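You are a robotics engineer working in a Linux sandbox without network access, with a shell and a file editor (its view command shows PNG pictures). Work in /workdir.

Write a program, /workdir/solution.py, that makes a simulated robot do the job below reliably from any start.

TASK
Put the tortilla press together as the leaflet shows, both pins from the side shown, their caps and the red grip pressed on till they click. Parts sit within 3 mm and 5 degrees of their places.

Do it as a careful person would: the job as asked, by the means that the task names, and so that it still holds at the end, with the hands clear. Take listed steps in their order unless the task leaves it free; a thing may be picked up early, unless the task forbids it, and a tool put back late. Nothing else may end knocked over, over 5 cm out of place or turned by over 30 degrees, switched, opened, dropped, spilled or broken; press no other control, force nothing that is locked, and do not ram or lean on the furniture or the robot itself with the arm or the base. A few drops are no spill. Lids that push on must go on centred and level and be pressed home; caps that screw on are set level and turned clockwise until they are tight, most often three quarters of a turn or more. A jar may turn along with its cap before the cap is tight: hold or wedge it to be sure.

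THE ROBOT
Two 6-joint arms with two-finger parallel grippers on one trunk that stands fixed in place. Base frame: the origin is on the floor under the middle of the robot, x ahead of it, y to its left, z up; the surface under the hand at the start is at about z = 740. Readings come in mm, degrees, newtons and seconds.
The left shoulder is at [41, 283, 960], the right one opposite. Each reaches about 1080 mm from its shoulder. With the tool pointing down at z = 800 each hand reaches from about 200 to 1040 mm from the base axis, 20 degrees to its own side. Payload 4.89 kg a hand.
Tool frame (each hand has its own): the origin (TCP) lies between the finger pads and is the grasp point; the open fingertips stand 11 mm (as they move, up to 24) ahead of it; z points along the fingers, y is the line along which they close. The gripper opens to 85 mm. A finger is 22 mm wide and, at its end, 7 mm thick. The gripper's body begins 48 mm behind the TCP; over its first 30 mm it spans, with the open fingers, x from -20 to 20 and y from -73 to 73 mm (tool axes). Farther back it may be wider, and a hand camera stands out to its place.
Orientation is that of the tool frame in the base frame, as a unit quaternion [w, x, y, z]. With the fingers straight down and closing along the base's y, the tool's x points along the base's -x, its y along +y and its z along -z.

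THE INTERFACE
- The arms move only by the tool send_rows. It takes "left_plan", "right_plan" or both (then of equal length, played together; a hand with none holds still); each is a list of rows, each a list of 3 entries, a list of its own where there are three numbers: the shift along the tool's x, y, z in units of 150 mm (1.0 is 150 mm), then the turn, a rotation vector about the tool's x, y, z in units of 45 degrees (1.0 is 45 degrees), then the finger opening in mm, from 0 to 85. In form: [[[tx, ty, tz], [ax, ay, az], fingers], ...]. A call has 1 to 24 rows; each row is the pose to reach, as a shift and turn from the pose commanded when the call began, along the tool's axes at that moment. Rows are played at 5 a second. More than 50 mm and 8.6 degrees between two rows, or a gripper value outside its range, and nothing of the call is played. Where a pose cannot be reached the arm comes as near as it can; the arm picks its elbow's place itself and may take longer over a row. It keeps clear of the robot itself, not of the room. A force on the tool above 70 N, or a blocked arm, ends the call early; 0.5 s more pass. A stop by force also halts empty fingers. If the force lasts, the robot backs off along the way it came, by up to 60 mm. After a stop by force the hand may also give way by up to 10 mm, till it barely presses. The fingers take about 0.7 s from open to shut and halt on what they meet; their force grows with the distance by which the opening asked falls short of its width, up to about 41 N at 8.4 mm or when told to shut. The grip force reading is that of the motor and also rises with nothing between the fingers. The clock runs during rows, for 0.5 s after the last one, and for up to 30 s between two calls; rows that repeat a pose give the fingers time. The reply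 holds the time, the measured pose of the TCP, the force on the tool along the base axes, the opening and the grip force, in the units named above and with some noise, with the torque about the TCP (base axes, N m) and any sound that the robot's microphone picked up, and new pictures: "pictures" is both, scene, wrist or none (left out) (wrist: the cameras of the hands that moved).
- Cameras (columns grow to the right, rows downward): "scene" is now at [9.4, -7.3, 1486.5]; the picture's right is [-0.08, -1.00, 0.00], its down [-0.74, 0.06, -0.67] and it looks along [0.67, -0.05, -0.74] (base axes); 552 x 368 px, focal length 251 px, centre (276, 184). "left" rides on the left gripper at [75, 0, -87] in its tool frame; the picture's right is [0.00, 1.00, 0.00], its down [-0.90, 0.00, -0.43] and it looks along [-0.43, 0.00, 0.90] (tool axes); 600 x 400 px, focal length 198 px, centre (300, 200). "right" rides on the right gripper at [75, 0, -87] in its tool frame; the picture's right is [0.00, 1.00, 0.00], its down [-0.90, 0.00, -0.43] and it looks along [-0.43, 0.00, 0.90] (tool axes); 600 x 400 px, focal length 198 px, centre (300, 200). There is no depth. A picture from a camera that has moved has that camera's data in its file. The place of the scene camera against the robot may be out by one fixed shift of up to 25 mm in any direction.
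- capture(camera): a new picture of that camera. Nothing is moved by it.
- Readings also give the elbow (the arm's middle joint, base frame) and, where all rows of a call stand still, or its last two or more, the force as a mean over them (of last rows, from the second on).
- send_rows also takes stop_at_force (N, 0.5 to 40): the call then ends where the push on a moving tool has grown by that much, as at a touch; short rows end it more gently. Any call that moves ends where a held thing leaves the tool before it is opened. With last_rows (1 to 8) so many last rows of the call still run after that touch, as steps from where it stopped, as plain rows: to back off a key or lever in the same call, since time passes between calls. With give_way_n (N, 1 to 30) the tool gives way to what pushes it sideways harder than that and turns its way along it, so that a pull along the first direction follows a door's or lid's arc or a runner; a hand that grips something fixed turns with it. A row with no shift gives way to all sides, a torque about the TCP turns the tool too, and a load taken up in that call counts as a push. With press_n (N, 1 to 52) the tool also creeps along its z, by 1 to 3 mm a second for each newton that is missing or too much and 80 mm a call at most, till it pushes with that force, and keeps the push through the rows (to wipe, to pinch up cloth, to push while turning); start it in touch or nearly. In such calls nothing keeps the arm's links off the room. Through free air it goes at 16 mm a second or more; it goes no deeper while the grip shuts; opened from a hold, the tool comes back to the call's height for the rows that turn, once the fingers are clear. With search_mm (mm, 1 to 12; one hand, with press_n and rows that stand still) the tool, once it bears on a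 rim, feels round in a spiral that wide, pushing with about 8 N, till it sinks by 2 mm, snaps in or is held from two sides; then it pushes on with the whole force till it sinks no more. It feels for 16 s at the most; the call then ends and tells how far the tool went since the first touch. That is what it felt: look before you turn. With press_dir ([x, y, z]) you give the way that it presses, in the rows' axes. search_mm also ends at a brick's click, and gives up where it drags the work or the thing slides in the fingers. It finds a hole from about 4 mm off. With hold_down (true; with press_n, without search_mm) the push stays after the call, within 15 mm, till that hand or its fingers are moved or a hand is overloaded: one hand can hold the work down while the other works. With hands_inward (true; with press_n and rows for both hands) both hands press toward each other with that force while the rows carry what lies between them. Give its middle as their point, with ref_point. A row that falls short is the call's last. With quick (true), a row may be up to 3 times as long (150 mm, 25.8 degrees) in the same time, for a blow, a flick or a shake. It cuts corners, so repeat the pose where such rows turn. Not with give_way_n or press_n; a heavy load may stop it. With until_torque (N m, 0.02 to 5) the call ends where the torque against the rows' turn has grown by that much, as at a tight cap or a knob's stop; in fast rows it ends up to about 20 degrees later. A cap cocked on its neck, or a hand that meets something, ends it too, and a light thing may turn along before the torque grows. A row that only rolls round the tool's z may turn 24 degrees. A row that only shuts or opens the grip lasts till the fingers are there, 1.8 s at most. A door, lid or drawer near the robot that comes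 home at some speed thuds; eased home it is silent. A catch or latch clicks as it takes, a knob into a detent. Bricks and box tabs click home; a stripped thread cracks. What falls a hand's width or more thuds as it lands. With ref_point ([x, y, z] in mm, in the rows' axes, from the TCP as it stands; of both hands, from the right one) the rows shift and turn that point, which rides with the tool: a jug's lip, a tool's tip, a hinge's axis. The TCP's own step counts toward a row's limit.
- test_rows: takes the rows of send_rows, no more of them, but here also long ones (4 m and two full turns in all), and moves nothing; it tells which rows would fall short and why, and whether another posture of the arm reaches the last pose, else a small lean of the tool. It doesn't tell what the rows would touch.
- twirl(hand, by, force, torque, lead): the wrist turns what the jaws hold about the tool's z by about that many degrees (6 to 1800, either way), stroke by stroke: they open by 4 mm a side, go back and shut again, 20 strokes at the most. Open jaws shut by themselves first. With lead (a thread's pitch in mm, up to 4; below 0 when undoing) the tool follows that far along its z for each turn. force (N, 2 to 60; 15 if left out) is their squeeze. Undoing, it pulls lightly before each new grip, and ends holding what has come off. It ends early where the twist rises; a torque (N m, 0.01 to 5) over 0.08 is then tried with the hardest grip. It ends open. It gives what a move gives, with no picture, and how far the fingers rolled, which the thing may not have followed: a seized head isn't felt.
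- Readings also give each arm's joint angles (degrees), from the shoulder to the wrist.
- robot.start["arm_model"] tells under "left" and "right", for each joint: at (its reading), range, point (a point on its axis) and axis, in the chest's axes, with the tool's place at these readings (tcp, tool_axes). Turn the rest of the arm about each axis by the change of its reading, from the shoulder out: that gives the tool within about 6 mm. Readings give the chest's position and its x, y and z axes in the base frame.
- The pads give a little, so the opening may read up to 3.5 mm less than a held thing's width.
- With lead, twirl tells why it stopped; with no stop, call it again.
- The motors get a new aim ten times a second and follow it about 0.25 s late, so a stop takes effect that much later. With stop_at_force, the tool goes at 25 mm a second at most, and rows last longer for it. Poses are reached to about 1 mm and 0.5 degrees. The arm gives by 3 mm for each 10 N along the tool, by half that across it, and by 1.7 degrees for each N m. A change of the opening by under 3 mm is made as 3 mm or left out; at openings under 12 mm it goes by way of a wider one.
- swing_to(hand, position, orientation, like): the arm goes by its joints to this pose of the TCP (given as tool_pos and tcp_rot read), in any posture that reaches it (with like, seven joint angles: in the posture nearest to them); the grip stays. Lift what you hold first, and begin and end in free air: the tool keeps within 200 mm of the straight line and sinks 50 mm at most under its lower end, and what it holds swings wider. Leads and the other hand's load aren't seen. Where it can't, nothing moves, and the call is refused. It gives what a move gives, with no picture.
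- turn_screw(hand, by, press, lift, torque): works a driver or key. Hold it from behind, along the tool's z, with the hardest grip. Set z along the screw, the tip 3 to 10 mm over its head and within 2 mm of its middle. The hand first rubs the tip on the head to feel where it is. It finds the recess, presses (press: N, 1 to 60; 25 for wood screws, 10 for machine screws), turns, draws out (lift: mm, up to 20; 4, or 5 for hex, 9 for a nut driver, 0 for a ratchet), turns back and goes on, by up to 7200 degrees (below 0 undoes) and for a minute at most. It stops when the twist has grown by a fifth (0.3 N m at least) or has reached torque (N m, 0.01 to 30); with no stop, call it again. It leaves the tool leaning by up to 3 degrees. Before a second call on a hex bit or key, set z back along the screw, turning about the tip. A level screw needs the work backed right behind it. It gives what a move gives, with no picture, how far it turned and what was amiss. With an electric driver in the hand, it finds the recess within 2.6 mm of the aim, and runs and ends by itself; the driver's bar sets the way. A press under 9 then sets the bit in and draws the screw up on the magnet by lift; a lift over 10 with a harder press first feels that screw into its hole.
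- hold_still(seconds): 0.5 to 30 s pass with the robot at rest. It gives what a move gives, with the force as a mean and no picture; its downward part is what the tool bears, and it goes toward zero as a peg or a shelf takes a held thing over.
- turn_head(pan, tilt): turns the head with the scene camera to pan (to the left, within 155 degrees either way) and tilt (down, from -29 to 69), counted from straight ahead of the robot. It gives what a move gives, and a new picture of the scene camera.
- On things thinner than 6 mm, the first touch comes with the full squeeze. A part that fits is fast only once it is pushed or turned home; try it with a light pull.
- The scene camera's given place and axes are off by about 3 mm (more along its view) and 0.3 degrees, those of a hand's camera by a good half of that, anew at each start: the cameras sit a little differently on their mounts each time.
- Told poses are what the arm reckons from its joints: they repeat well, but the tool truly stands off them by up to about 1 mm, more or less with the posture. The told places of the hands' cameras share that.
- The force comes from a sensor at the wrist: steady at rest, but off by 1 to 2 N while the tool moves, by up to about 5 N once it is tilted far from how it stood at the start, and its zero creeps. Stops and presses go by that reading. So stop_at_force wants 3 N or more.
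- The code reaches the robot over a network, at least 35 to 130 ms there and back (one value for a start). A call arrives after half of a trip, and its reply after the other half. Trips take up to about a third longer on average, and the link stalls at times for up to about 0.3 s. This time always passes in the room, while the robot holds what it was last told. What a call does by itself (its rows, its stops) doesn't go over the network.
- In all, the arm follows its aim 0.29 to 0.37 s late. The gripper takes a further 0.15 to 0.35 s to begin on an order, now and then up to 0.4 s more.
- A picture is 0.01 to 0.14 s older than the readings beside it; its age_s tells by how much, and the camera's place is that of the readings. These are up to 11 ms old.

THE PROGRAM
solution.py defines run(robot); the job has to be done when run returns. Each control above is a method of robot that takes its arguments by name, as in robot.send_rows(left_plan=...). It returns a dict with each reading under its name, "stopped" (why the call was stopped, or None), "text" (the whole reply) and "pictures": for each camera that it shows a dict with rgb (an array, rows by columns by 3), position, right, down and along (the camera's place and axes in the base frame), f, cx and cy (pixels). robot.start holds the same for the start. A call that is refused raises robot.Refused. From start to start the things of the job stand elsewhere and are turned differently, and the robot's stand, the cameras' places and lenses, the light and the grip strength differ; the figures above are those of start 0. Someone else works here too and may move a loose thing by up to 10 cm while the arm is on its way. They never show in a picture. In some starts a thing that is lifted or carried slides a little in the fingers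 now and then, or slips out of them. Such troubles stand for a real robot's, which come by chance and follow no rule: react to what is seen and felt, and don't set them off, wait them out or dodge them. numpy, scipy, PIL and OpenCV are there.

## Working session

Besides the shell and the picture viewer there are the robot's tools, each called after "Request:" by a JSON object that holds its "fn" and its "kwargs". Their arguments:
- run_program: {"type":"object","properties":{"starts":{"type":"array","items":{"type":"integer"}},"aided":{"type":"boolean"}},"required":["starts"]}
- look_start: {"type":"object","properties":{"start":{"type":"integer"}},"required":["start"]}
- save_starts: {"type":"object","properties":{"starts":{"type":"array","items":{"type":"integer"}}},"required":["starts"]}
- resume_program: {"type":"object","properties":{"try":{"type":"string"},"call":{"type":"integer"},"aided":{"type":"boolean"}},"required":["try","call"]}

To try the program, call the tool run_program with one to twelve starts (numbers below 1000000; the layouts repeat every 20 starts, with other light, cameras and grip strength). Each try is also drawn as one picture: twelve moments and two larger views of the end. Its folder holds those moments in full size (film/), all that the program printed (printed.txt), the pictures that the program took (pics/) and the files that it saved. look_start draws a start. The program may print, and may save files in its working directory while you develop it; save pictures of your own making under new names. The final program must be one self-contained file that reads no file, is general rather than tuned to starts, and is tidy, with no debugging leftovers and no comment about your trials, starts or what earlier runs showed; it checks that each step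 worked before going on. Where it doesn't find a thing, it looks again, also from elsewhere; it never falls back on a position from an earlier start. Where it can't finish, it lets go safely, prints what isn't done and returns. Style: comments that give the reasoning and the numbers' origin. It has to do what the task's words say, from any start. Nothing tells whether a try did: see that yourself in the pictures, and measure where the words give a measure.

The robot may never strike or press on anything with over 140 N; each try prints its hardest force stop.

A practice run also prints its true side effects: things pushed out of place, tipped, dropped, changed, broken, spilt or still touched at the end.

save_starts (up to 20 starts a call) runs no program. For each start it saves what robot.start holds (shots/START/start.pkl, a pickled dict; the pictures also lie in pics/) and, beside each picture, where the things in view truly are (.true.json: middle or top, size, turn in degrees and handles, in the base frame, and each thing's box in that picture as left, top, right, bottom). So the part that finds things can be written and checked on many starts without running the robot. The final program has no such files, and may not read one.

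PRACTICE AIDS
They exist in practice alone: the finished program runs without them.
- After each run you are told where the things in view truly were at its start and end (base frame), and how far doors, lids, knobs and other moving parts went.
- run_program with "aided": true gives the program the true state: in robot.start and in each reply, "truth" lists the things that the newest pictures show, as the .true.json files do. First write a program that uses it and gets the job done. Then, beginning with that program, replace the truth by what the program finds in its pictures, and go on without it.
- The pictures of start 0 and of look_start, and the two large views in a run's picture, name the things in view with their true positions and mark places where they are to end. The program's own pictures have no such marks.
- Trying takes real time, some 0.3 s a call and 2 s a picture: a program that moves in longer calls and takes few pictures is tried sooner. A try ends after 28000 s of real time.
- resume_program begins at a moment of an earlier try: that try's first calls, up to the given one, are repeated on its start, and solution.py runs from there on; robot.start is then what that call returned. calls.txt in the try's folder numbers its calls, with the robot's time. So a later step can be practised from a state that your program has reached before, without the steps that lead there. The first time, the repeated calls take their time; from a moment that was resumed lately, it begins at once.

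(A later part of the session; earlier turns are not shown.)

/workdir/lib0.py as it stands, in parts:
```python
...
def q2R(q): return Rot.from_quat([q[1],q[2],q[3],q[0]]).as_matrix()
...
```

```bash
cd /workdir; cat > tmp/mont.py <<'EOF'
import sys,pickle,numpy as np,cv2
def load(f):
    r=pickle.load(open(f,'rb')); return list(r['pictures'].values())[0]
def mont(d,names,out,crop=(150,80,450,300),sc=2,cols=3,gam=1.0):
    T=[]
    for n in names:
        im=load(f'{d}/{n}.pkl')['rgb'][crop[1]:crop[3],crop[0]:crop[2]][::-1,::-1]
        im=(255*(im/255.)**gam).astype('u1')
        im=cv2.resize(im,None,fx=sc,fy=sc,interpolation=cv2.INTER_CUBIC)
        cv2.putText(im,n,(5,25),0,0.8,(255,0,0),2);T.append(im)
    while len(T)%cols:T.append(T[0]*0)
    cv2.imwrite(out,np.vstack([np.hstack(T[i:i+cols]) for i in range(0,len(T),cols)])[...,::-1])
EOF
cd tmp; python3 -c "
from mont import *
mont('../runs/004_start0',['b%d'%i for i in range(0,12)],'a.png',crop=(200,120,400,280),sc=2.4,cols=4,gam=0.5)
"
```

```text
(no output)
```

View /workdir/tmp/a.png

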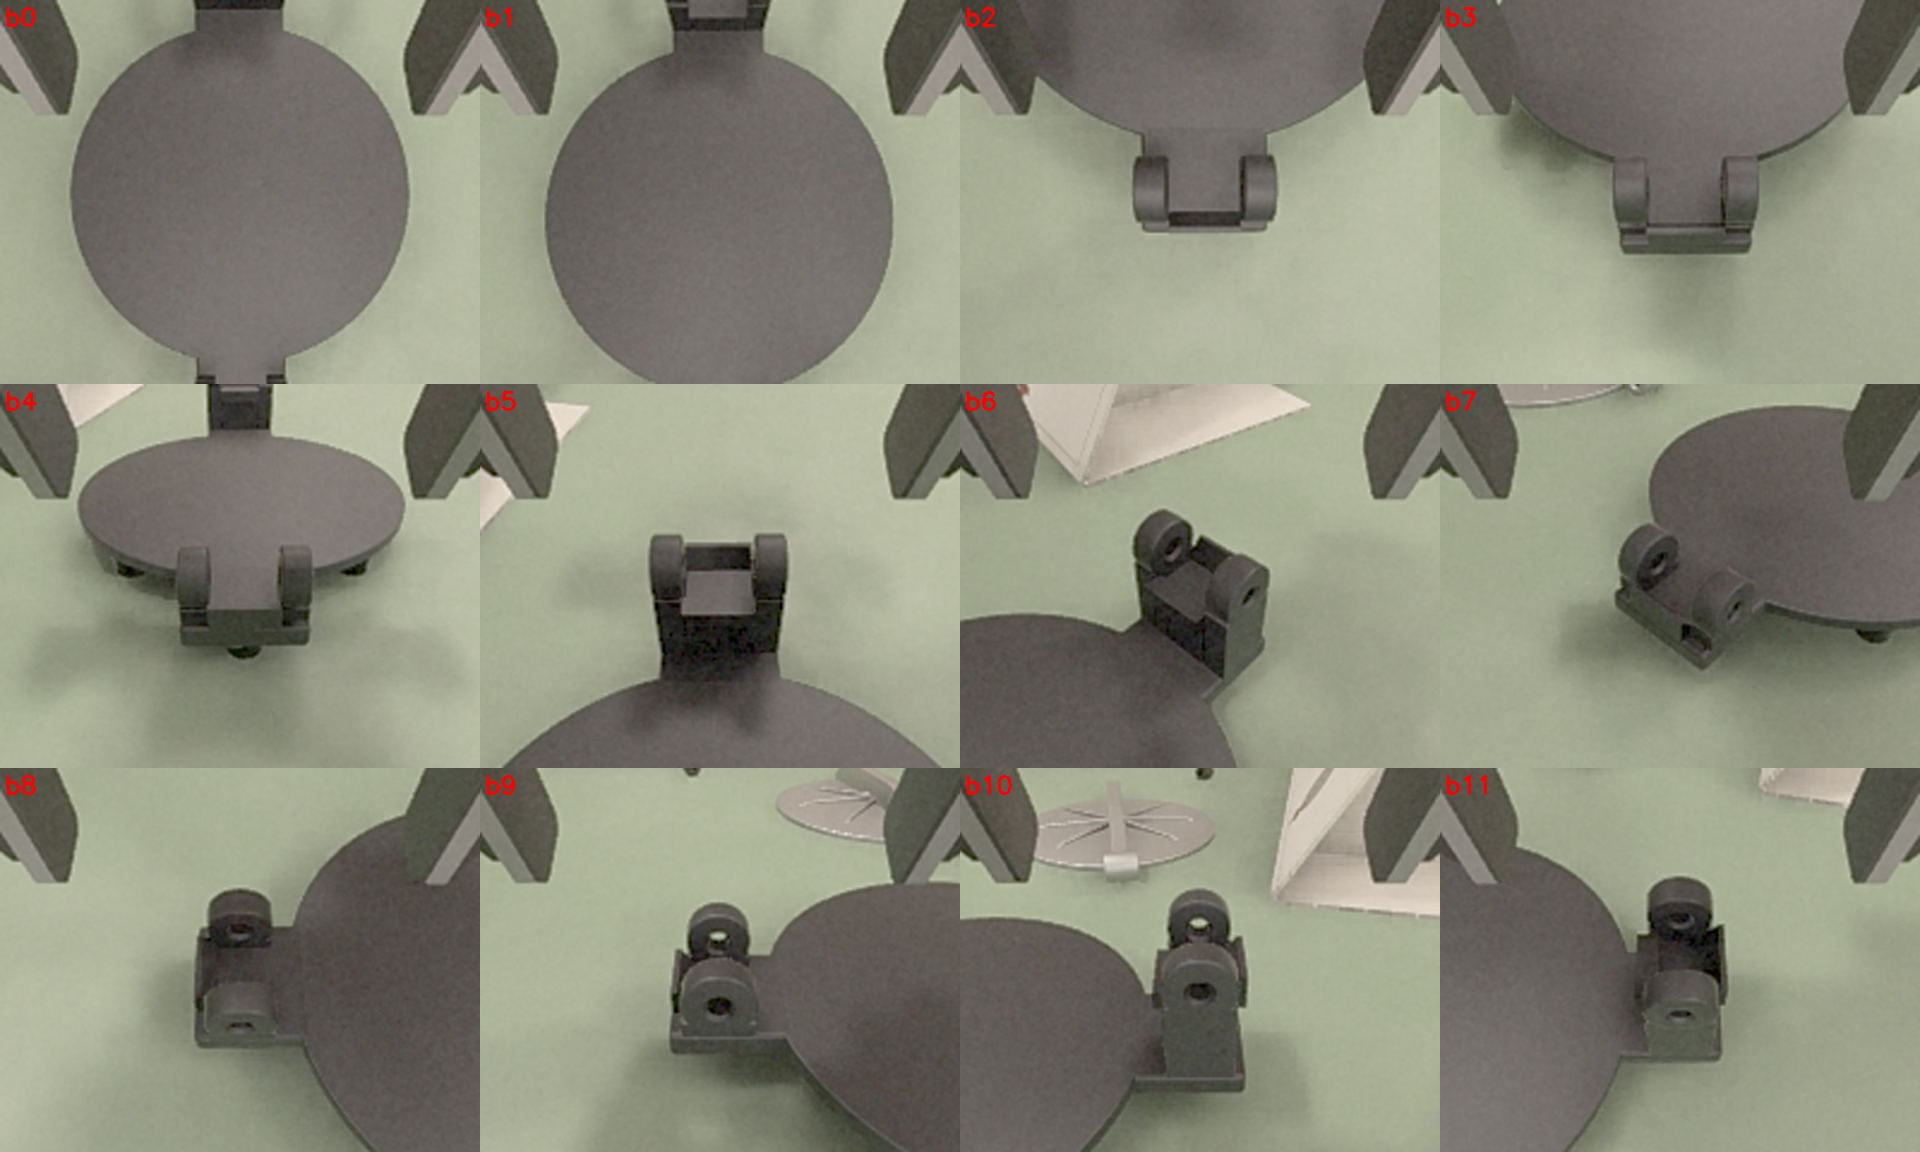

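```bash
cd /workdir/tmp; python3 -c "
from mont import *
mont('../runs/004_start0',['p1','p2','p3','g0','g1','g2','l2','l3','l4','c0','c1','c2'],'a.png',crop=(220,140,380,260),sc=3,cols=4,gam=0.7)
mont('../runs/004_start0',['l0','l1','t0','t1','t2','t3'],'b.png',crop=(140,90,460,300),sc=2,cols=3,gam=0.8)
"
```

```text
(no output)
```

View /workdir/tmp/a.png

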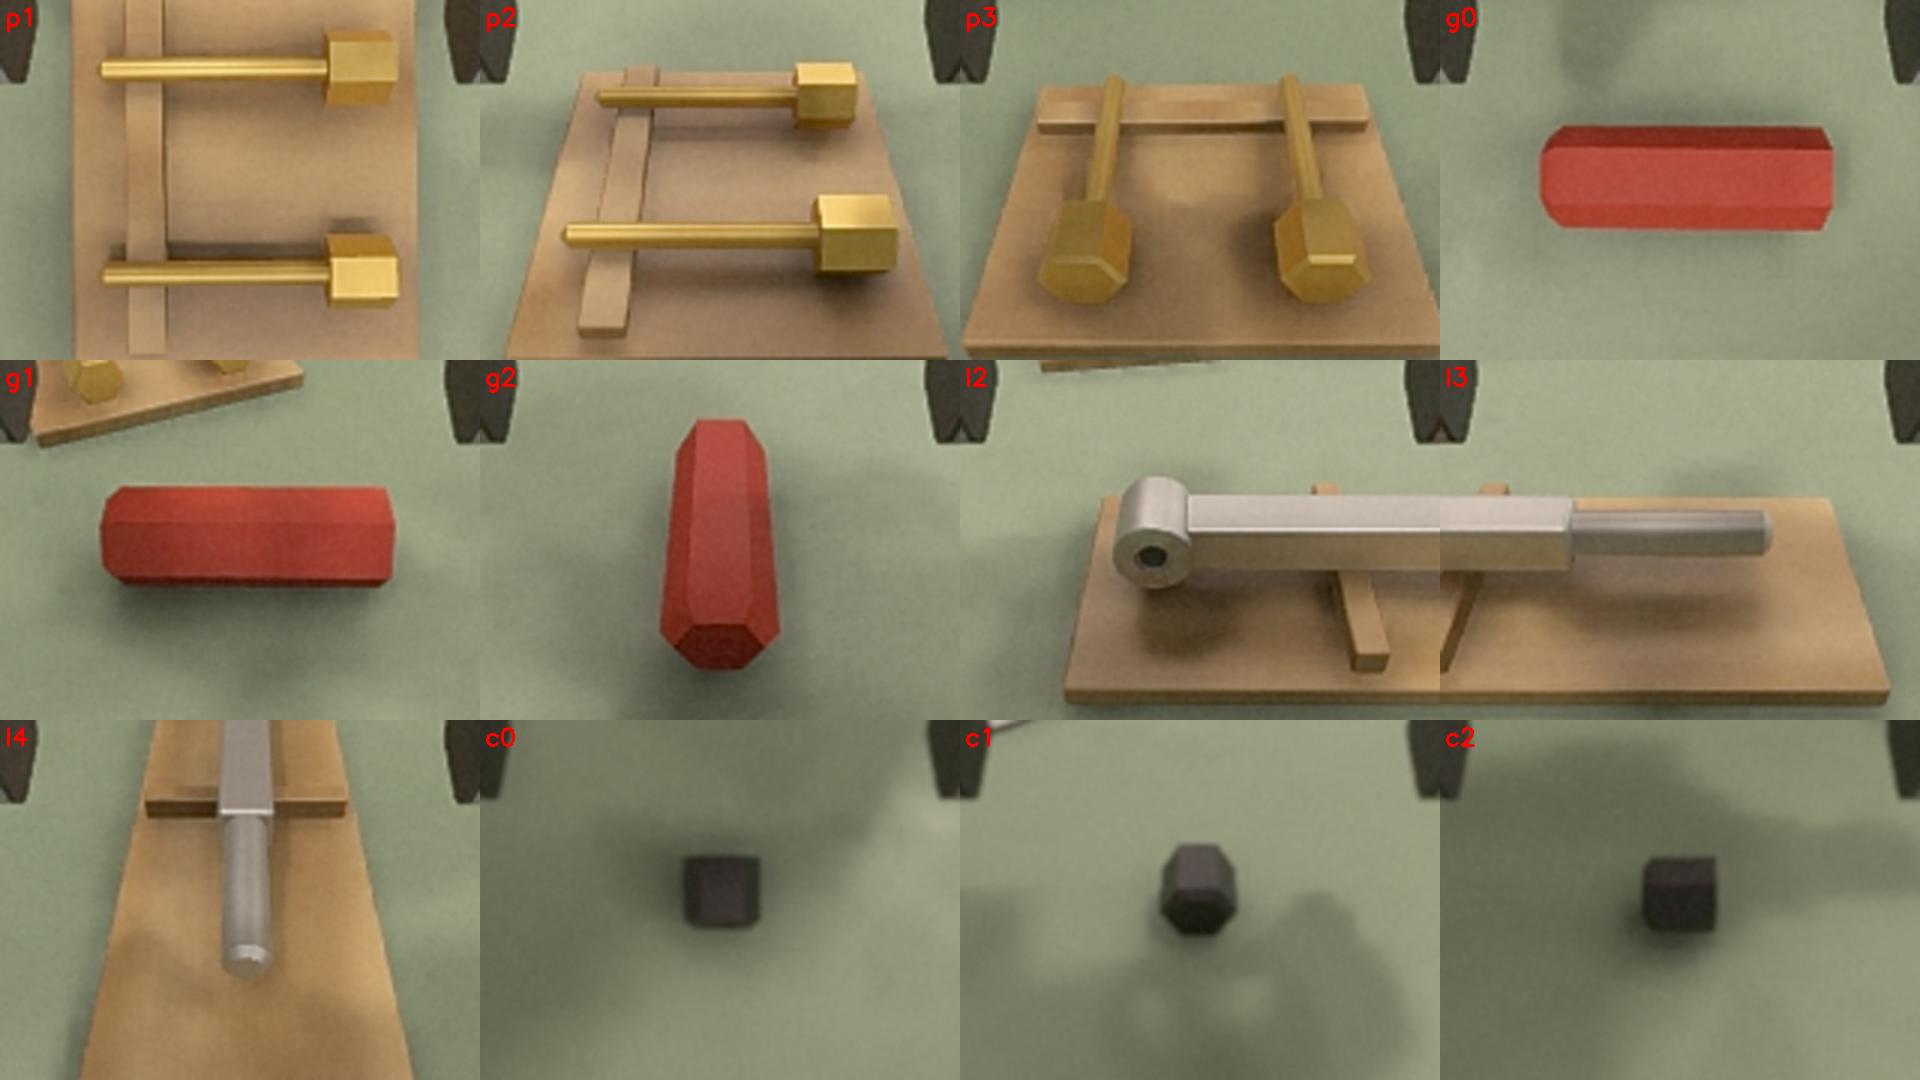

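View /workdir/tmp/b.png

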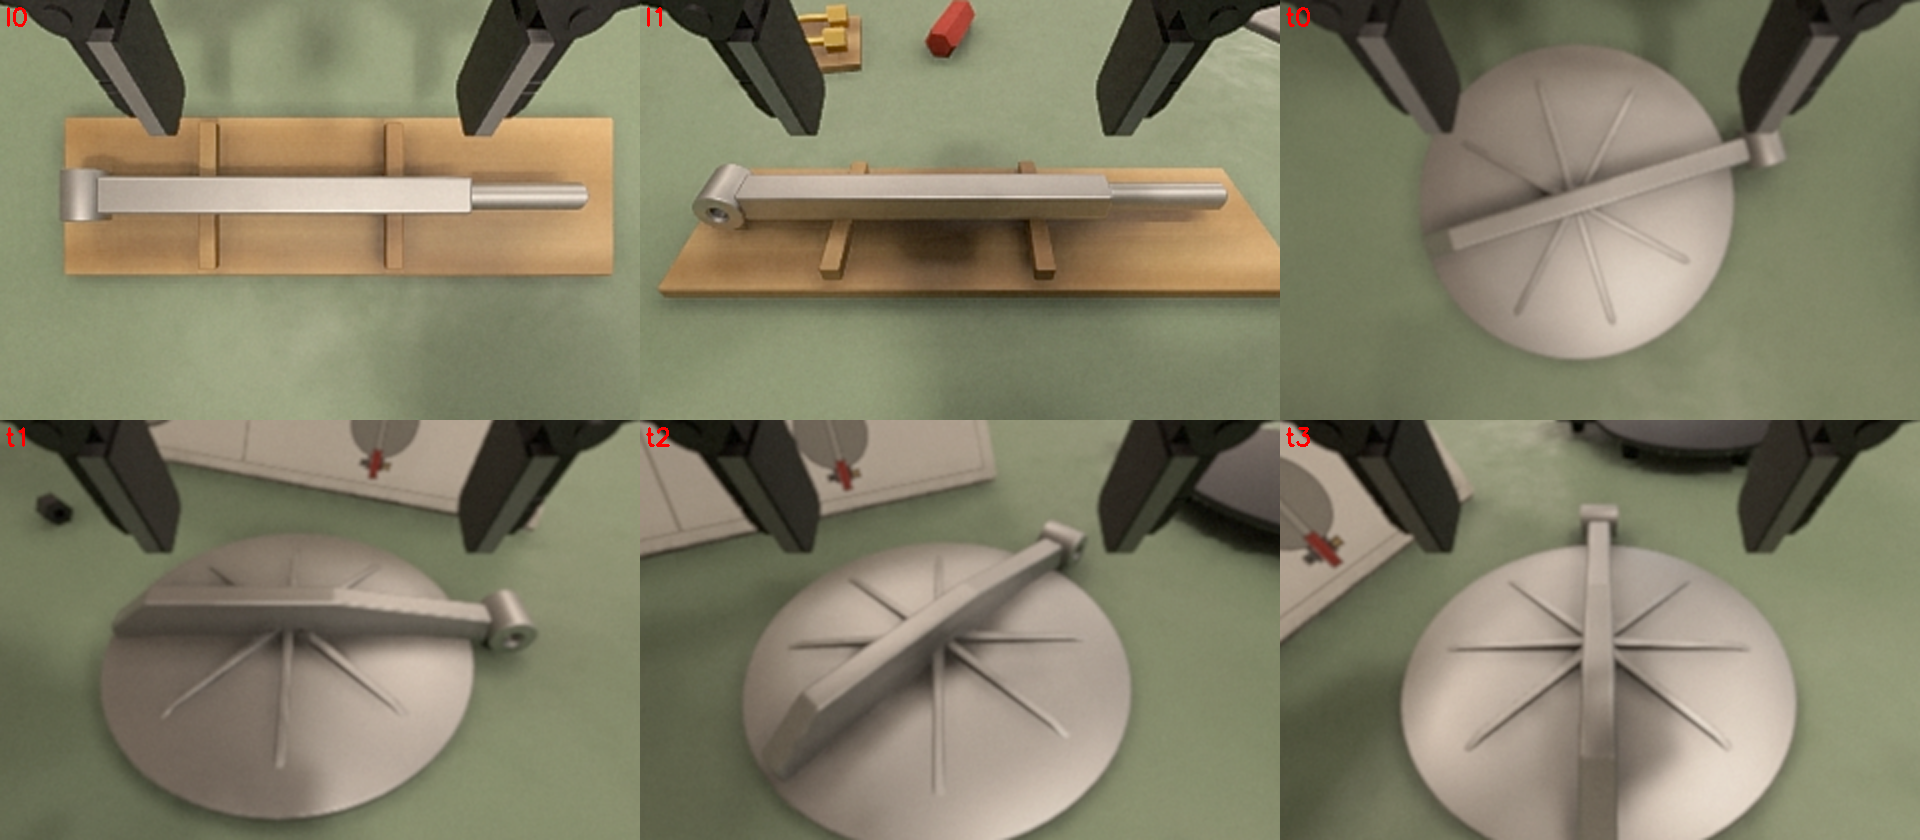

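```bash
cd /workdir; cat > tmp/camv.py <<'EOF'
import pickle,numpy as np,cv2,sys
sys.path.insert(0,'.')
from lib0 import *
T=[]
for s in range(20):
    st=pickle.load(open(f'shots/{s}/start.pkl','rb'))
    for side in ['left','right']:
        p=st['pictures'][side]; R=q2R(st[side+'_tcp_rot']); t=np.array(st[side+'_tool_pos'])
        C=R.T@np.stack([p['right'],p['down'],p['along']],1)
        print(s,side,np.round(R.T@(p['position']-t),1),np.round(np.degrees(Rot.from_matrix(CAMR.T@C).as_rotvec()),2),p['f'],p['cx'],p['cy'],st[side+'_finger_gap'])
        if side=='right' and s<12:
            k=p['f']/200/3
            u,v=np.meshgrid(np.arange(-330,330.),np.arange(60,200.))
            im=cv2.remap(p['rgb'],(p['cx']-.5+u*k).astype('f4'),(p['cy']-.5+v*k).astype('f4'),cv2.INTER_CUBIC)
            for x in (-210,210): im[:,330+x]=(255,0,0)
            im[35]=(255,0,0)
            T.append(im)
cv2.imwrite('tmp/a.png',np.vstack([np.hstack(T[i:i+2]) for i in range(0,12,2)])[...,::-1])
EOF
python3 tmp/camv.py
```

```text
0 left [ 75.6  -0.3 -86.4] [0.   0.05 0.04] 197.5 300.0 200.0 85.0
0 right [ 73.8  -0.9 -88.7] [-0.01  0.03  0.05] 197.5 300.0 200.0 85.0
1 left [ 74.8   0.  -86.3] [-0.11 -0.09  0.01] 197.5 300.0 200.0 85.1
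1 right [ 75.8   0.8 -88.4] [-0.02 -0.06 -0.04] 197.5 300.0 200.0 85.1
2 left [ 75.4  -0.1 -86.1] [-0.1   0.09  0.06] 197.5 300.0 200.0 85.2
2 right [ 73.8   0.3 -88.4] [-0.02  0.06  0.08] 197.5 300.0 200.0 85.2
3 left [ 75.3  -0.1 -86.3] [-0.03 -0.02  0.09] 197.5 300.0 200.0 85.0
3 right [ 73.7   0.  -88.5] [-0.03  0.03  0.08] 197.5 300.0 200.0 85.0
4 left [ 74.9   0.4 -86.7] [-0.16 -0.06 -0.02] 197.5 300.0 200.0 85.1
4 right [ 76.2   0.5 -88.4] [-0.17 -0.1   0.02] 197.5 300.0 200.0 85.1
5 left [ 75.4   0.  -86.3] [ 0.    0.01 -0.01] 197.5 300.0 200.0 85.0
5 right [ 75.1  -1.1 -88.3] [-0.07  0.05 -0.04] 197.5 300.0 200.0 85.0
6 left [ 75.4   0.1 -86.3] [-0.04 -0.03  0.06] 197.5 300.0 200.0 85.3
6 right [ 74.8  -1.5 -88.2] [-0.03 -0.02  0.02] 197.5 300.0 200.0 85.3
7 left [ 75.    0.3 -86.4] [0.08 0.03 0.06] 197.5 300.0 200.0 85.2
7 right [ 75.3  -0.7 -88.2] [ 0.05  0.08 -0.03] 197.5 300.0 200.0 85.2
8 left [ 75.3   0.3 -86.5] [ 0.    0.06 -0.01] 197.5 300.0 200.0 85.0
8 right [ 75.3  -1.1 -88.4] [-0.01  0.11 -0.01] 197.5 300.0 200.0 85.0
9 left [ 75.5   0.2 -86.5] [ 0.04 -0.06 -0.07] 197.5 300.0 200.0 85.1
9 right [ 75.   -1.2 -88.4] [ 0.02 -0.05 -0.13] 197.5 300.0 200.0 85.1
10 left [ 75.4   0.2 -86.6] [-0.11 -0.03  0.08] 197.5 300.0 200.0 85.1
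10 right [ 75.3  -1.5 -88.3] [-0.08 -0.01  0.02] 197.5 300.0 200.0 85.1
11 left [ 74.6  -0.1 -86.4] [-0.05 -0.04 -0.01] 197.5 300.0 200.0 85.2
11 right [ 74.9   1.5 -88.7] [-0.04 -0.03  0.01] 197.5 300.0 200.0 85.2
12 left [ 75.2   0.2 -86.6] [0.02 0.06 0.  ] 197.5 300.0 200.0 85.3
12 right [ 75.   -0.7 -88.3] [0.05 0.01 0.  ] 197.5 300.0 200.0 85.3
13 left [ 75.3  -0.1 -86.8] [-0.01 -0.03 -0.07] 197.5 300.0 200.0 85.2
13 right [ 75.8  -0.1 -88.2] [ 0.03 -0.07  0.02] 197.5 300.0 200.0 85.2
14 left [ 75.2  -0.1 -86.3] [ 0.02  0.   -0.07] 197.5 300.0 200.0 85.3
14 right [ 73.7  -0.2 -88.8] [-0.06 -0.02 -0.03] 197.5 300.0 200.0 85.3
15 left [ 75.4   0.6 -86.5] [-0.08  0.06 -0.04] 197.5 300.0 200.0 85.1
15 right [ 76.1  -1.  -88.4] [-0.06  0.08 -0.02] 197.5 300.0 200.0 85.1
16 left [ 74.9   0.1 -86.6] [ 0.02 -0.05  0.03] 197.5 300.0 200.0 85.1
16 right [ 75.4   1.1 -88.2] [ 0.06 -0.06  0.03] 197.5 300.0 200.0 85.1
17 left [ 75.3   0.5 -86.7] [ 0.06 -0.04  0.06] 197.5 300.0 200.0 85.2
17 right [ 75.8  -0.4 -88.2] [ 0.02 -0.02  0.05] 197.5 300.0 200.0 85.2
18 left [ 74.5  -0.3 -86.2] [ 0.06  0.01 -0.04] 197.5 300.0 200.0 85.3
18 right [ 75.5   1.4 -88.3] [0.01 0.   0.09] 197.5 300.0 200.0 85.3
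19 left [ 74.9   0.3 -86.4] [-0.07  0.01 -0.12] 197.5 300.0 200.0 85.1
19 right [ 75.9   0.7 -88.3] [-0.08 -0.06 -0.13] 197.5 300.0 200.0 85.1
```

View /workdir/tmp/a.png

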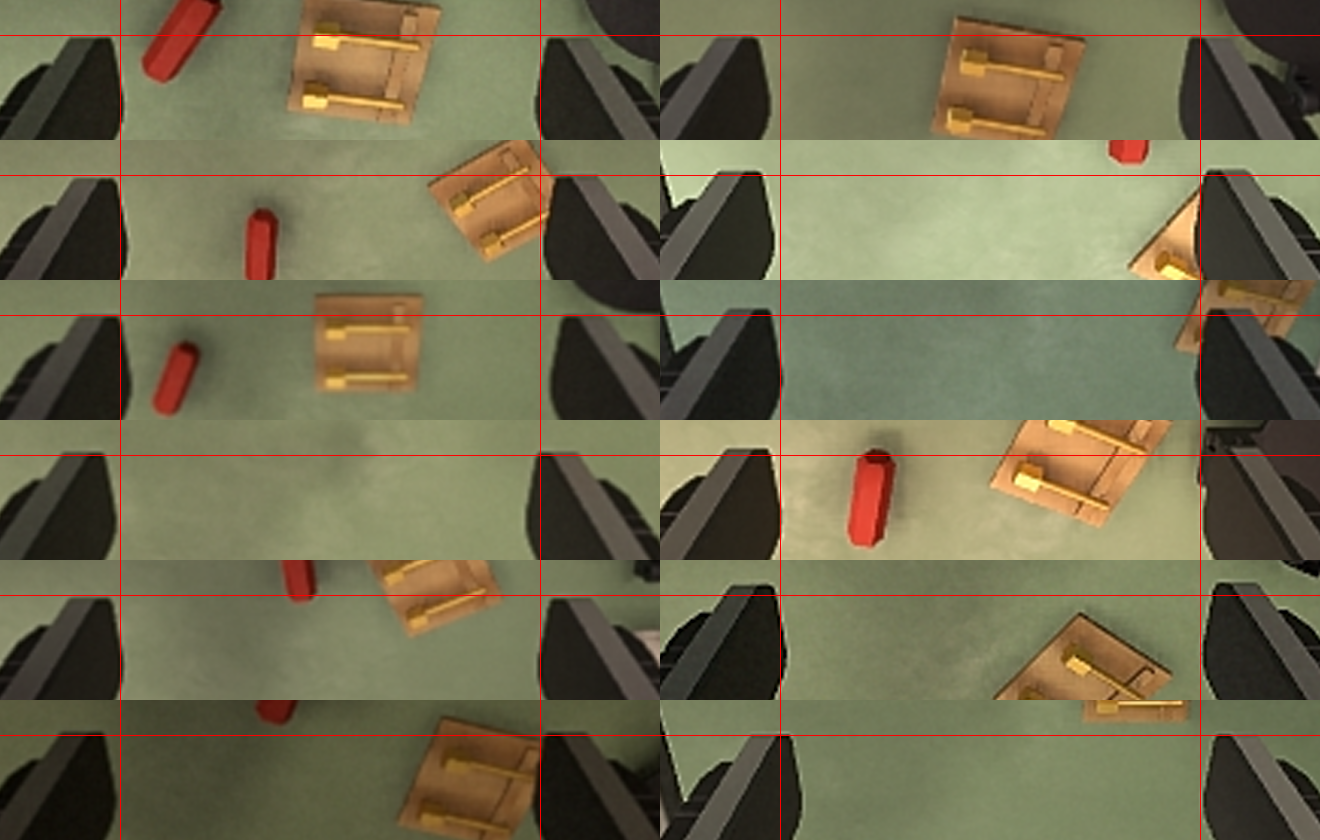

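```bash
mkdir -p /workdir/dev; cd /workdir/dev; cat > geo0.py <<'EOF'
import numpy as np, cv2, pickle
from scipy.spatial.transform import Rotation as Rot
def unit(v): v=np.asarray(v,float); return v/np.linalg.norm(v,axis=-1,keepdims=True)
def rot(axis,deg): return Rot.from_rotvec(unit(axis)*np.radians(deg)).as_matrix()
X,Y,Z=np.eye(3)
def pose(p=(0,0,0),R=np.eye(3)):
    T=np.eye(4);T[:3,:3]=R;T[:3,3]=p;return T
def app(T,P): return np.asarray(P,float)@T[:3,:3].T+T[:3,3]
inv=np.linalg.inv
def dpose(d): return pose(d[:3],Rot.from_rotvec(np.radians(d[3:6])).as_matrix())
class Model:
    def __init__(s,counts=None,step=1.5):
        s.P=[];s.T=[];s.solids=[];s.limbs=[];s.counts=[];s.fixed=counts;s.step=step
    def n(s,L):
        k=s.fixed[len(s.counts)] if s.fixed else max(1,int(L/s.step)); s.counts.append(k); return k
    def line(s,a,b):
        a,b=np.array(a,float),np.array(b,float);L=np.linalg.norm(b-a);k=s.n(max(L-2,0))
        t=(1+(np.arange(k)+.5)/k*(L-2))/L
        s.P.append(a+t[:,None]*(b-a));s.T.append(np.tile((b-a)/L,(k,1)))
    def ring(s,c,ax,r,a0=0,a1=360):
        u,v=np.eye(3)[(ax+1)%3],np.eye(3)[(ax+2)%3];k=s.n(np.radians(a1-a0)*r)
        a=np.radians(a0+(a1-a0)*(np.arange(k)+.5)/k)[:,None]
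        s.P.append(np.array(c)+r*(np.cos(a)*u+np.sin(a)*v));s.T.append(-np.sin(a)*u+np.cos(a)*v)
    def prism(s,ol,ax,lo,hi,edges=True):
        w,u,v=[np.eye(3)[(ax+i)%3] for i in range(3)]
        pts=np.array([a*u+b*v for a,b in ol]);m=pts.mean(0);N=[w,-w];D=[hi,-lo]
        for a,b in zip(pts,np.roll(pts,-1,0)):
            n=unit(np.cross(b-a,w));n*=np.sign(n@(a-m));N.append(n);D.append(n@a)
            if edges:
                s.line(a+lo*w,b+lo*w);s.line(a+hi*w,b+hi*w);s.line(a+lo*w,a+hi*w)
        s.solids.append((np.array(N),np.array(D)))
    def box(s,x0,x1,y0,y1,z0,z1,edges=True): s.prism([(x0,y0),(x1,y0),(x1,y1),(x0,y1)],2,z0,z1,edges)
    def cyl(s,c,ax,r,lo,hi,a0=0,a1=360):
        w,u,v=[np.eye(3)[(ax+i)%3] for i in range(3)];k=16 if r<30 else 48
        a=np.arange(k)*2*np.pi/k
        s.prism(np.c_[c[0]+r*np.cos(a),c[1]+r*np.sin(a)],ax,lo,hi,False)
        o=c[0]*u+c[1]*v
        s.ring(o+lo*w,ax,r,a0,a1);s.ring(o+hi*w,ax,r,a0,a1)
        k=s.n(max(hi-lo-2,0));s.limbs.append((o+(lo+1+(np.arange(k)+.5)/k*(hi-lo-2))[:,None]*w,w,r))
    def edges(s,eye):
        P=list(s.P);T=list(s.T)
        for C,w,r in s.limbs:
            d=eye-C[0];d=d-w*(d@w);L=np.linalg.norm(d);d=d/L;e=np.cross(w,d);c=min(r/L,1)
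            for sg in(1,-1): P.append(C+r*(c*d+sg*np.sqrt(1-c*c)*e));T.append(np.tile(w,(len(C),1)))
        return np.vstack(P),np.vstack(T)
    def hidden(s,eye,P,sh=0.15):
        out=np.zeros(len(P),bool);d=P-eye
        for N,D in s.solids:
            den=d@N.T;num=D-sh-N@eye
            with np.errstate(divide='ignore',invalid='ignore'): t=num/den
            t0=np.where(den<0,t,0).max(1);t1=np.where(den>=0,t,1).min(1)
            out|=np.maximum(t0,0)<np.minimum(t1,1)
        return out
class View:
    def __init__(s,p):
        s.rgb=p['rgb'];s.T=pose(p['position'],Rot.from_matrix(np.stack([p['right'],p['down'],p['along']],1)).as_matrix())
        s.f=p['f'];s.c=np.array([p['cx']-.5,p['cy']-.5]);s.img=s.rgb.astype('f4')
def proj(Pc,f,c,k1=0):
    x=Pc[:,:2]/Pc[:,2:]; x=x*(1+k1*(x**2).sum(1,keepdims=True)); return c+f*x
def grip_mask(uv):
    # fingers at full opening
    a=np.abs(uv[:,0]-299.5);v=uv[:,1]
    return (v>225)&((a>60)|(v>325))&(a<95+(v-225)*2.0)
def search(img,uv,nrm,rng,sig):
    s=np.arange(-rng-1,rng+1.01,.5);tg=np.c_[-nrm[:,1],nrm[:,0]];pr=0
    for o in(-1,0,1):
        q=(uv+o*tg)[:,None]+s[None,:,None]*nrm[:,None]
        pr=pr+cv2.remap(img,q[...,0].astype('f4'),q[...,1].astype('f4'),cv2.INTER_CUBIC,borderMode=cv2.BORDER_REPLICATE)/3
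    g=np.linalg.norm(pr[:,3:]-pr[:,:-3],axis=2)/1.5; s=(s[3:]+s[:-3])/2
    pk=(g[:,1:-1]>=g[:,:-2])&(g[:,1:-1]>g[:,2:])
    sc=np.where(pk,g[:,1:-1]*np.exp(-.5*(s[1:-1]/sig)**2),0);k=sc.argmax(1)+1;i=np.arange(len(k))
    a,b,c=g[i,k-1],g[i,k],g[i,k+1]
    off=s[k]+.25*(a-c)/np.minimum(a-2*b+c,-1e-6)
    return np.clip(off,-rng,rng),np.where(sc.max(1)>0,b,0)
def load(f): return View(list(pickle.load(open(f,'rb'))['pictures'].values())[0])
EOF
cat > fitdims.py <<'EOF'
from geo0 import *
from scipy.optimize import least_squares
def fit(objs,P,free,prior={},iters=((6,4),(4,2.5),(3,1.5),(2,1),(2,1)),gmin=5):
    """objs: list of (build(P,counts)->Model, pose(P)->T, [(view,camname)])"""
    cnt=[b(P,None).counts for b,_,_ in objs]
    def cam(P,v,c): return v.T@dpose(np.array([P[c+k] for k in('x','y','z','a','b','c')]))
    def pts(P,m,T,v,c):
        C=inv(cam(P,v,c))@T;eye=inv(C)[:3,3];p,t=m.edges(eye);return C,eye,p,t
    def pr(P,v,c,Q): return proj(Q,v.f*(1+P[c+'f']/100),v.c,P[c+'k']/100)
    for rng,sig in iters:
        obs=[]
        for j,(b,ps,vs) in enumerate(objs):
            m=b(P,cnt[j]);T=ps(P)
            for v,c in vs:
                C,eye,p,t=pts(P,m,T,v,c);Q=app(C,p);uv=pr(P,v,c,Q);d=pr(P,v,c,app(C,p+.1*t))-uv
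                ok=~m.hidden(eye,p)&~grip_mask(uv)&(uv>5).all(1)&(uv<(595,395)).all(1)&(Q[:,2]>20)&(np.linalg.norm(d,axis=1)>.03*v.f/Q[:,2])
                idx=np.where(ok)[0];n=unit(np.c_[-d[idx,1],d[idx,0]])
                off,g=search(v.img,uv[idx],n,rng,sig);k=g>gmin
                obs.append((j,v,c,idx[k],n[k],(uv[idx]+off[:,None]*n)[k],np.sqrt(np.minimum(g[k]/20,1))))
        def res(x):
            Q=dict(P);Q.update(zip(free,x));ms=[(b(Q,cnt[j]),ps(Q)) for j,(b,ps,_) in enumerate(objs)];r=[]
            for j,v,c,idx,n,tg,w in obs:
                C,eye,p,t=pts(Q,*ms[j],v,c);r.append(w*(((pr(Q,v,c,app(C,p[idx]))-tg)*n).sum(1)))
            return np.concatenate(r+[[0.3*(Q[k]-m)/s for k,(m,s) in prior.items()]])
        r=least_squares(res,[P[k] for k in free],loss='cauchy',f_scale=.4*max(1,sig/1.5),max_nfev=6,diff_step=None)
        P.update(zip(free,r.x))
    print('n',len(r.fun),'mad',np.median(np.abs(r.fun)))
    print({k:round(float(P[k]),2) for k in free})
    return P
def draw(objs,P,out,crop=(220,140,380,260),sc=3,cols=4,gam=.6,sel=None):
    tiles=[]
    for b,ps,vs in objs:
        m=b(P,None);T=ps(P)
        for v,c in vs:
            C=inv(v.T@dpose(np.array([P[c+k] for k in('x','y','z','a','b','c')])))@T;eye=inv(C)[:3,3];p,t=m.edges(eye)
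            p=p[~m.hidden(eye,p)];uv=proj(app(C,p),v.f*(1+P[c+'f']/100),v.c,P[c+'k']/100)
            im=(255*(v.rgb[crop[1]:crop[3],crop[0]:crop[2]]/255.)**gam).astype('u1');im=cv2.resize(im,None,fx=sc,fy=sc,interpolation=cv2.INTER_CUBIC)
            for q in (uv-crop[:2]+.5)*sc-.5: cv2.circle(im,(int(q[0]*8),int(q[1]*8)),6,(0,255,255),-1,cv2.LINE_AA,3)
            tiles.append(im[::-1,::-1])
    if sel: tiles=[tiles[i] for i in sel]
    while len(tiles)%cols:tiles.append(tiles[0]*0)
    cv2.imwrite(out,np.vstack([np.hstack(tiles[i:i+cols]) for i in range(0,len(tiles),cols)])[...,::-1])
def base(P,cnt):
    m=Model(cnt);w=P['w'];g=P['g'];top=P['top'];bot=P['bot']
    m.cyl((0,0),2,P['R'],bot,top)
    m.box(-w,w,P['t0'],-78,bot,top);m.box(-w,w,78,P['t1'],bot,top)
    for y,z in((P['y0'],P['z0']),(P['y1'],P['z1'])):
        for a,b in((-w,-g),(g,w)):
            m.cyl((y,z),0,P['r'],a,b,0,180)
            m.box(a,b,y-P['r'],y+P['r'],top,z,False)
            for x in(a,b):
                for e in(-1,1): m.line((x,y+e*P['r'],top),(x,y+e*P['r'],z))
                m.ring((x,y,z),0,P['hr'])
    return m
if __name__=='__main__':
    D='../runs/004_start0/'
    P={c+k:0. for c in 'RL' for k in 'xyzabcfk'}
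    P.update(bx=723,by=-45,bz=740,ba=-83,R=83,top=21,bot=14,w=21.3,g=11.5,t0=-115,t1=115,y0=-100,z0=32,y1=100,z1=57,r=11,hr=4.5)
    objs=[(base,lambda P:pose((P['bx'],P['by'],P['bz']),rot(Z,P['ba'])),[(load(D+'b%d.pkl'%i),'R') for i in range(12)])]
    P=fit(objs,P,['R'+k for k in 'xyzabc']+'bx by ba top bot w g t0 t1 y0 z0 y1 z1 r hr'.split())
    P=fit(objs,P,['R'+k for k in 'xyzabcfk']+'R bx by ba top bot w g t0 t1 y0 z0 y1 z1 r hr'.split(),iters=((2,1),(2,1)))
    pickle.dump(P,open('P0.pkl','wb'))
    draw(objs,P,'../tmp/a.png',crop=(250,150,350,260),sc=4.5,sel=[2,3,4,5,6,7,9,10])
EOF
time python3 fitdims.py
```

```text
n 7538 mad 0.25732513964366543
{'Rx': 0.08, 'Ry': -1.9, 'Rz': -0.05, 'Ra': -0.23, 'Rb': 0.03, 'Rc': -0.1, 'bx': 722.78, 'by': -45.99, 'ba': -82.57, 'top': 23.68, 'bot': 19.25, 'w': 21.68, 'g': 12.04, 't0': -114.76, 't1': 115.63, 'y0': -99.15, 'z0': 34.18, 'y1': 101.21, 'z1': 58.06, 'r': 10.71, 'hr': 4.42}
n 7360 mad 0.20513673022716172
{'Rx': 0.23, 'Ry': -1.7, 'Rz': 0.63, 'Ra': -0.19, 'Rb': 0.01, 'Rc': -0.1, 'Rf': -0.16, 'Rk': -0.08, 'R': 82.61, 'bx': 722.7, 'by': -45.98, 'ba': -82.57, 'top': 23.91, 'bot': 18.93, 'w': 21.63, 'g': 12.02, 't0': -114.49, 't1': 115.6, 'y0': -99.04, 'z0': 34.27, 'y1': 101.12, 'z1': 58.15, 'r': 10.72, 'hr': 4.44}
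real	0m10.972s
user	0m13.987s
sys	0m0.242s
```

View /workdir/tmp/a.png

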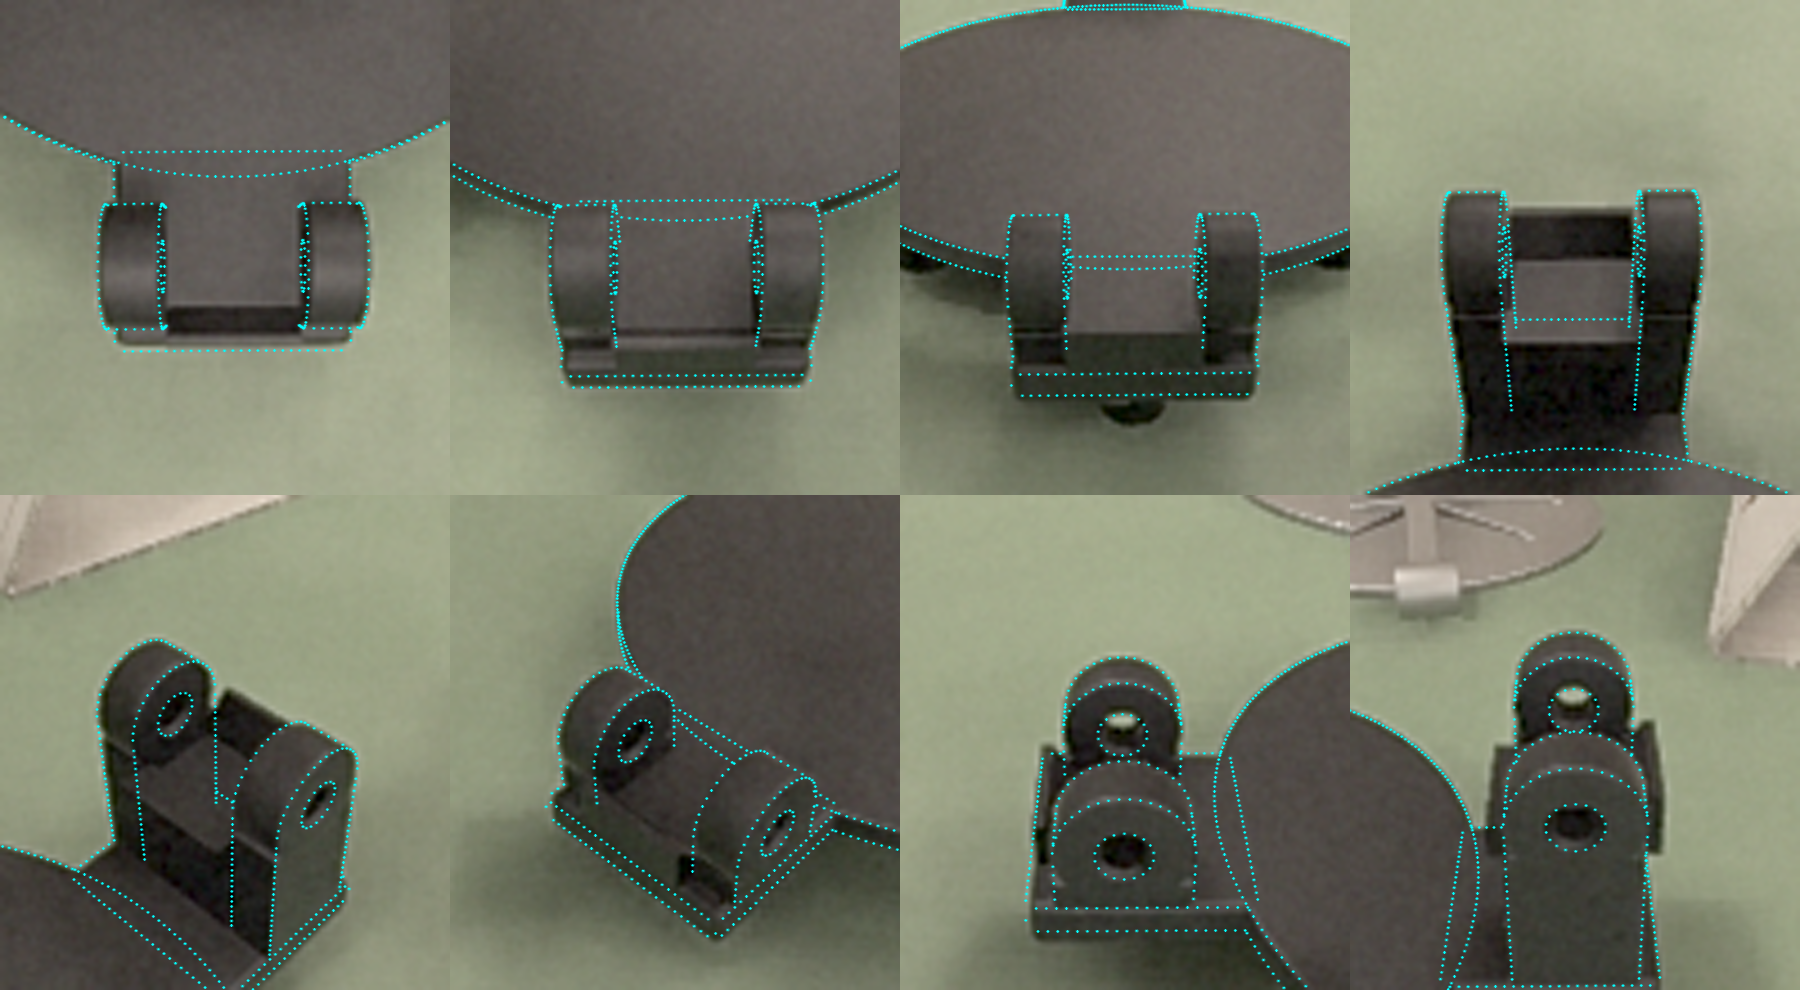

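```bash
cd /workdir/dev; python3 - <<'EOF'
s=open('geo0.py').read()
s=s.replace("s.img=s.rgb.astype('f4')","s.img=((s.rgb/255.)**GAM).astype('f4')")
s=s.replace("class View:","GAM=2.2\nclass View:")
s=s.replace("""    return np.clip(off,-rng,rng),np.where(sc.max(1)>0,b,0)""","""    mid=np.maximum((pr[i,k]+pr[i,k+3]).mean(1)/2,1e-3)
    return np.clip(off,-rng,rng),np.where(sc.max(1)>0,b*255/GAM*mid**(1/GAM-1),0)""")
open('geo0.py','w').write(s)
EOF
cat > fit2.py <<'EOF'
from fitdims import *
def base(P,cnt):
    m=Model(cnt);w=P['w'];g=P['g'];top=P['top'];bot=P['bot']
    m.cyl((0,0),2,P['R'],bot,top)
    m.box(-w,w,P['t0'],-78,bot,top);m.box(-w,w,78,P['t1'],bot,top)
    for y,z in((P['y0'],P['z0']),(P['y1'],P['z1'])):
        for a,b in((-w,-g),(g,w)):
            m.cyl((y,z),0,P['r'],a,b,0,180)
            m.box(a,b,y-P['r'],y+P['r'],top,z,False)
            for x in(a,b):
                for e in(-1,1): m.line((x,y+e*P['r'],top),(x,y+e*P['r'],z))
                m.ring((x,y,z),0,P['hr'])
    m.box(-g,g,P['wa0'],P['wa1'],top,P['wz0'])
    m.box(-g,g,P['wb0'],P['wb1'],P['sz'],P['wz1'])
    m.box(-g,g,P['sy0'],P['wb0'],top,P['sz'])
    return m
def plate(P,cnt):
    m=Model(cnt);h=P['pw']
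    m.cyl((0,0),2,P['pR'],0,P['pt'])
    m.prism([(P['pa'],P['pt']),(P['pa'],P['paz']),(P['pb'],P['ph']),(P['pc'],P['ph']),(P['pd'],P['pdz']),(P['pd'],P['pt'])],0,-h,h)
    m.cyl((P['pey'],P['pez']),0,P['per'],-P['pew'],P['pew'])
    for x in(-1,1):m.ring((x*P['pew'],P['pey'],P['pez']),0,P['phr'])
    return m
def lever(P,cnt):
    m=Model(cnt)
    m.cyl((0,0),0,P['lr'],-P['lew'],P['lew'])
    for x in(-1,1):m.ring((x*P['lew'],0,0),0,P['lhr'])
    m.box(-P['lw'],P['lw'],-P['ll'],-6,P['lz0'],P['lz1'])
    m.cyl((P['lsz'],0),1,P['lsr'],-P['lL'],-P['ll'])
    return m
def hexa(af): return [(af/np.sqrt(3)*np.cos(a),af/np.sqrt(3)*np.sin(a)) for a in np.radians(np.arange(6)*60)]
def pin(P,cnt):
    m=Model(cnt)
    m.prism(hexa(P['naf']),0,0,P['nh']);m.cyl((0,0),0,P['nr'],-P['nl'],0)
    return m
def grip(P,cnt):
    m=Model(cnt);m.prism(hexa(P['gaf']),0,-P['gl']/2,P['gl']/2-3);m.prism(hexa(P['gaf2']),0,P['gl']/2-3,P['gl']/2);return m
def cap(P,cnt):
    m=Model(cnt);m.prism(hexa(P['caf']),0,-P['cl']/2,P['cl']/2-2);m.prism(hexa(P['caf2']),0,P['cl']/2-2,P['cl']/2);return m
D='../runs/004_start0/'
P=pickle.load(open('P0.pkl','rb'));P.update(Rf=0,Rk=0,R=83,bot=17,wa0=-113.5,wa1=-110,wz0=33,wb0=111,wb1=114.5,wz1=57,sz=48,sy0=88)
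P.update(px=719.2,py=227.4,pz=740,pang=17,pR=83,pt=4,pw=6,pa=-93,paz=15,pb=-20,ph=27,pc=62,pd=81,pdz=9,pey=-100,pez=9,per=9,pew=11,phr=4.5)
P.update(lx=614.4,ly=-219,lz=762,la=-19,lr=10,lew=11,lhr=4.5,lw=7.5,ll=165,lz0=-7,lz1=7,lsz=0,lsr=6,lL=215)
P.update(n0x=785,n0y=-274.8,n0z=755,n0a=-99,n1x=835,n1y=-281.8,n1z=755,n1a=-99,naf=16,nh=17,nr=3,nl=55)
P.update(gx=785,gy=-377,gz=751.5,ga=147,gaf=23,gaf2=19,gl=70,cx=548,cy=320,cz=748,ca=114,caf=16,caf2=13,cl=17)
def ps(k,a='a'): return lambda P:pose((P[k+'x'],P[k+'y'],P[k+'z']),rot(Z,P[k+a]))
V=lambda n,r,c:[(load(D+n+'%d.pkl'%i),c) for i in r]
ob=(base,ps('b'),V('b',range(12),'R'));ol=(lever,ps('l'),V('l',range(5),'R'));on=[(pin,ps('n%d'%i),V('p',range(4),'R')) for i in(0,1)];og=(grip,ps('g'),V('g',range(3),'R'))
op=(plate,ps('p','ang'),V('t',range(4),'L'));oc=(cap,ps('c'),V('c',range(3),'L'))
P=fit([ob],P,['R'+k for k in 'xyzabc']+'R bx by ba top bot w g t0 t1 y0 z0 y1 z1 r hr wa0 wa1 wz0 wb0 wb1 wz1 sz sy0'.split(),iters=((3,1.5),(2,1),(2,1)))
P=fit([ol],P,'lx ly lz la lr lew lhr lw ll lz0 lz1 lsz lsr lL'.split())
P=fit(on,P,'n0x n0y n0z n0a n1x n1y n1z n1a naf nh nr nl'.split())
P=fit([og],P,'gx gy gz ga gaf gaf2 gl'.split())
P=fit([op],P,['L'+k for k in 'xyzabc']+'px py pang pR pt pw pa paz pb ph pc pd pdz pey pez per pew phr'.split(),prior={**{'L'+k:(0,1.5) for k in 'xyz'},**{'L'+k:(0,.2) for k in 'abc'},'pa':(-93,1)})
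P=fit([oc],P,'cx cy cz ca caf caf2 cl'.split())
pickle.dump(P,open('P1.pkl','wb'))
draw([ob,ol,on[0],og,oc],P,'../tmp/a.png',crop=(240,150,360,250),sc=4,sel=[2,5,7,10,14,15,18,19,21,22,24,26])
draw([op],P,'../tmp/b.png',crop=(180,100,420,290),sc=3,cols=2)
EOF
time python3 fit2.py
```

```text
n 8227 mad 0.21506193231731074
{'Rx': 0.16, 'Ry': -1.7, 'Rz': 0.26, 'Ra': -0.19, 'Rb': 0.03, 'Rc': -0.09, 'R': 82.67, 'bx': 722.69, 'by': -45.96, 'ba': -82.58, 'top': 23.96, 'bot': 18.78, 'w': 21.76, 'g': 11.92, 't0': -114.28, 't1': 115.7, 'y0': -99.02, 'z0': 34.22, 'y1': 101.12, 'z1': 58.16, 'r': 10.8, 'hr': 4.45, 'wa0': -113.43, 'wa1': -111.44, 'wz0': 32.52, 'wb0': 109.2, 'wb1': 115.58, 'wz1': 56.26, 'sz': 48.0, 'sy0': 88.71}
n 2208 mad 0.2355683187953131
{'lx': 615.9, 'ly': -220.41, 'lz': 763.11, 'la': -19.25, 'lr': 9.87, 'lew': 10.48, 'lhr': 4.5, 'lw': 7.24, 'll': 164.01, 'lz0': -6.21, 'lz1': 6.32, 'lsz': -0.14, 'lsr': 6.0, 'lL': 212.95}
n 1193 mad 0.24165495276626117
{'n0x': 786.36, 'n0y': -277.27, 'n0z': 757.81, 'n0a': -98.75, 'n1x': 835.73, 'n1y': -284.05, 'n1z': 756.59, 'n1a': -99.21, 'naf': 15.78, 'nh': 15.03, 'nr': 1.59, 'nl': 54.5}
n 704 mad 0.14595670197995697
{'gx': 786.01, 'gy': -378.43, 'gz': 753.32, 'ga': 146.44, 'gaf': 22.93, 'gaf2': 17.21, 'gl': 69.79}
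n 2950 mad 0.19569547039850133
{'Lx': -1.06, 'Ly': -2.31, 'Lz': 0.89, 'La': -0.09, 'Lb': 0.18, 'Lc': -0.1, 'px': 718.69, 'py': 227.57, 'pang': 17.03, 'pR': 82.83, 'pt': 2.29, 'pw': 5.07, 'pa': -74.12, 'paz': 16.36, 'pb': -20.5, 'ph': 24.18, 'pc': 60.26, 'pd': 82.49, 'pdz': 8.99, 'pey': -99.32, 'pez': 8.55, 'per': 9.59, 'pew': 10.93, 'phr': 4.6}
n 203 mad 0.2706758838850827
{'cx': 546.89, 'cy': 320.46, 'cz': 746.72, 'ca': 113.83, 'caf': 16.12, 'caf2': 12.64, 'cl': 17.94}
real	0m10.473s
user	0m15.281s
sys	0m0.220s
```

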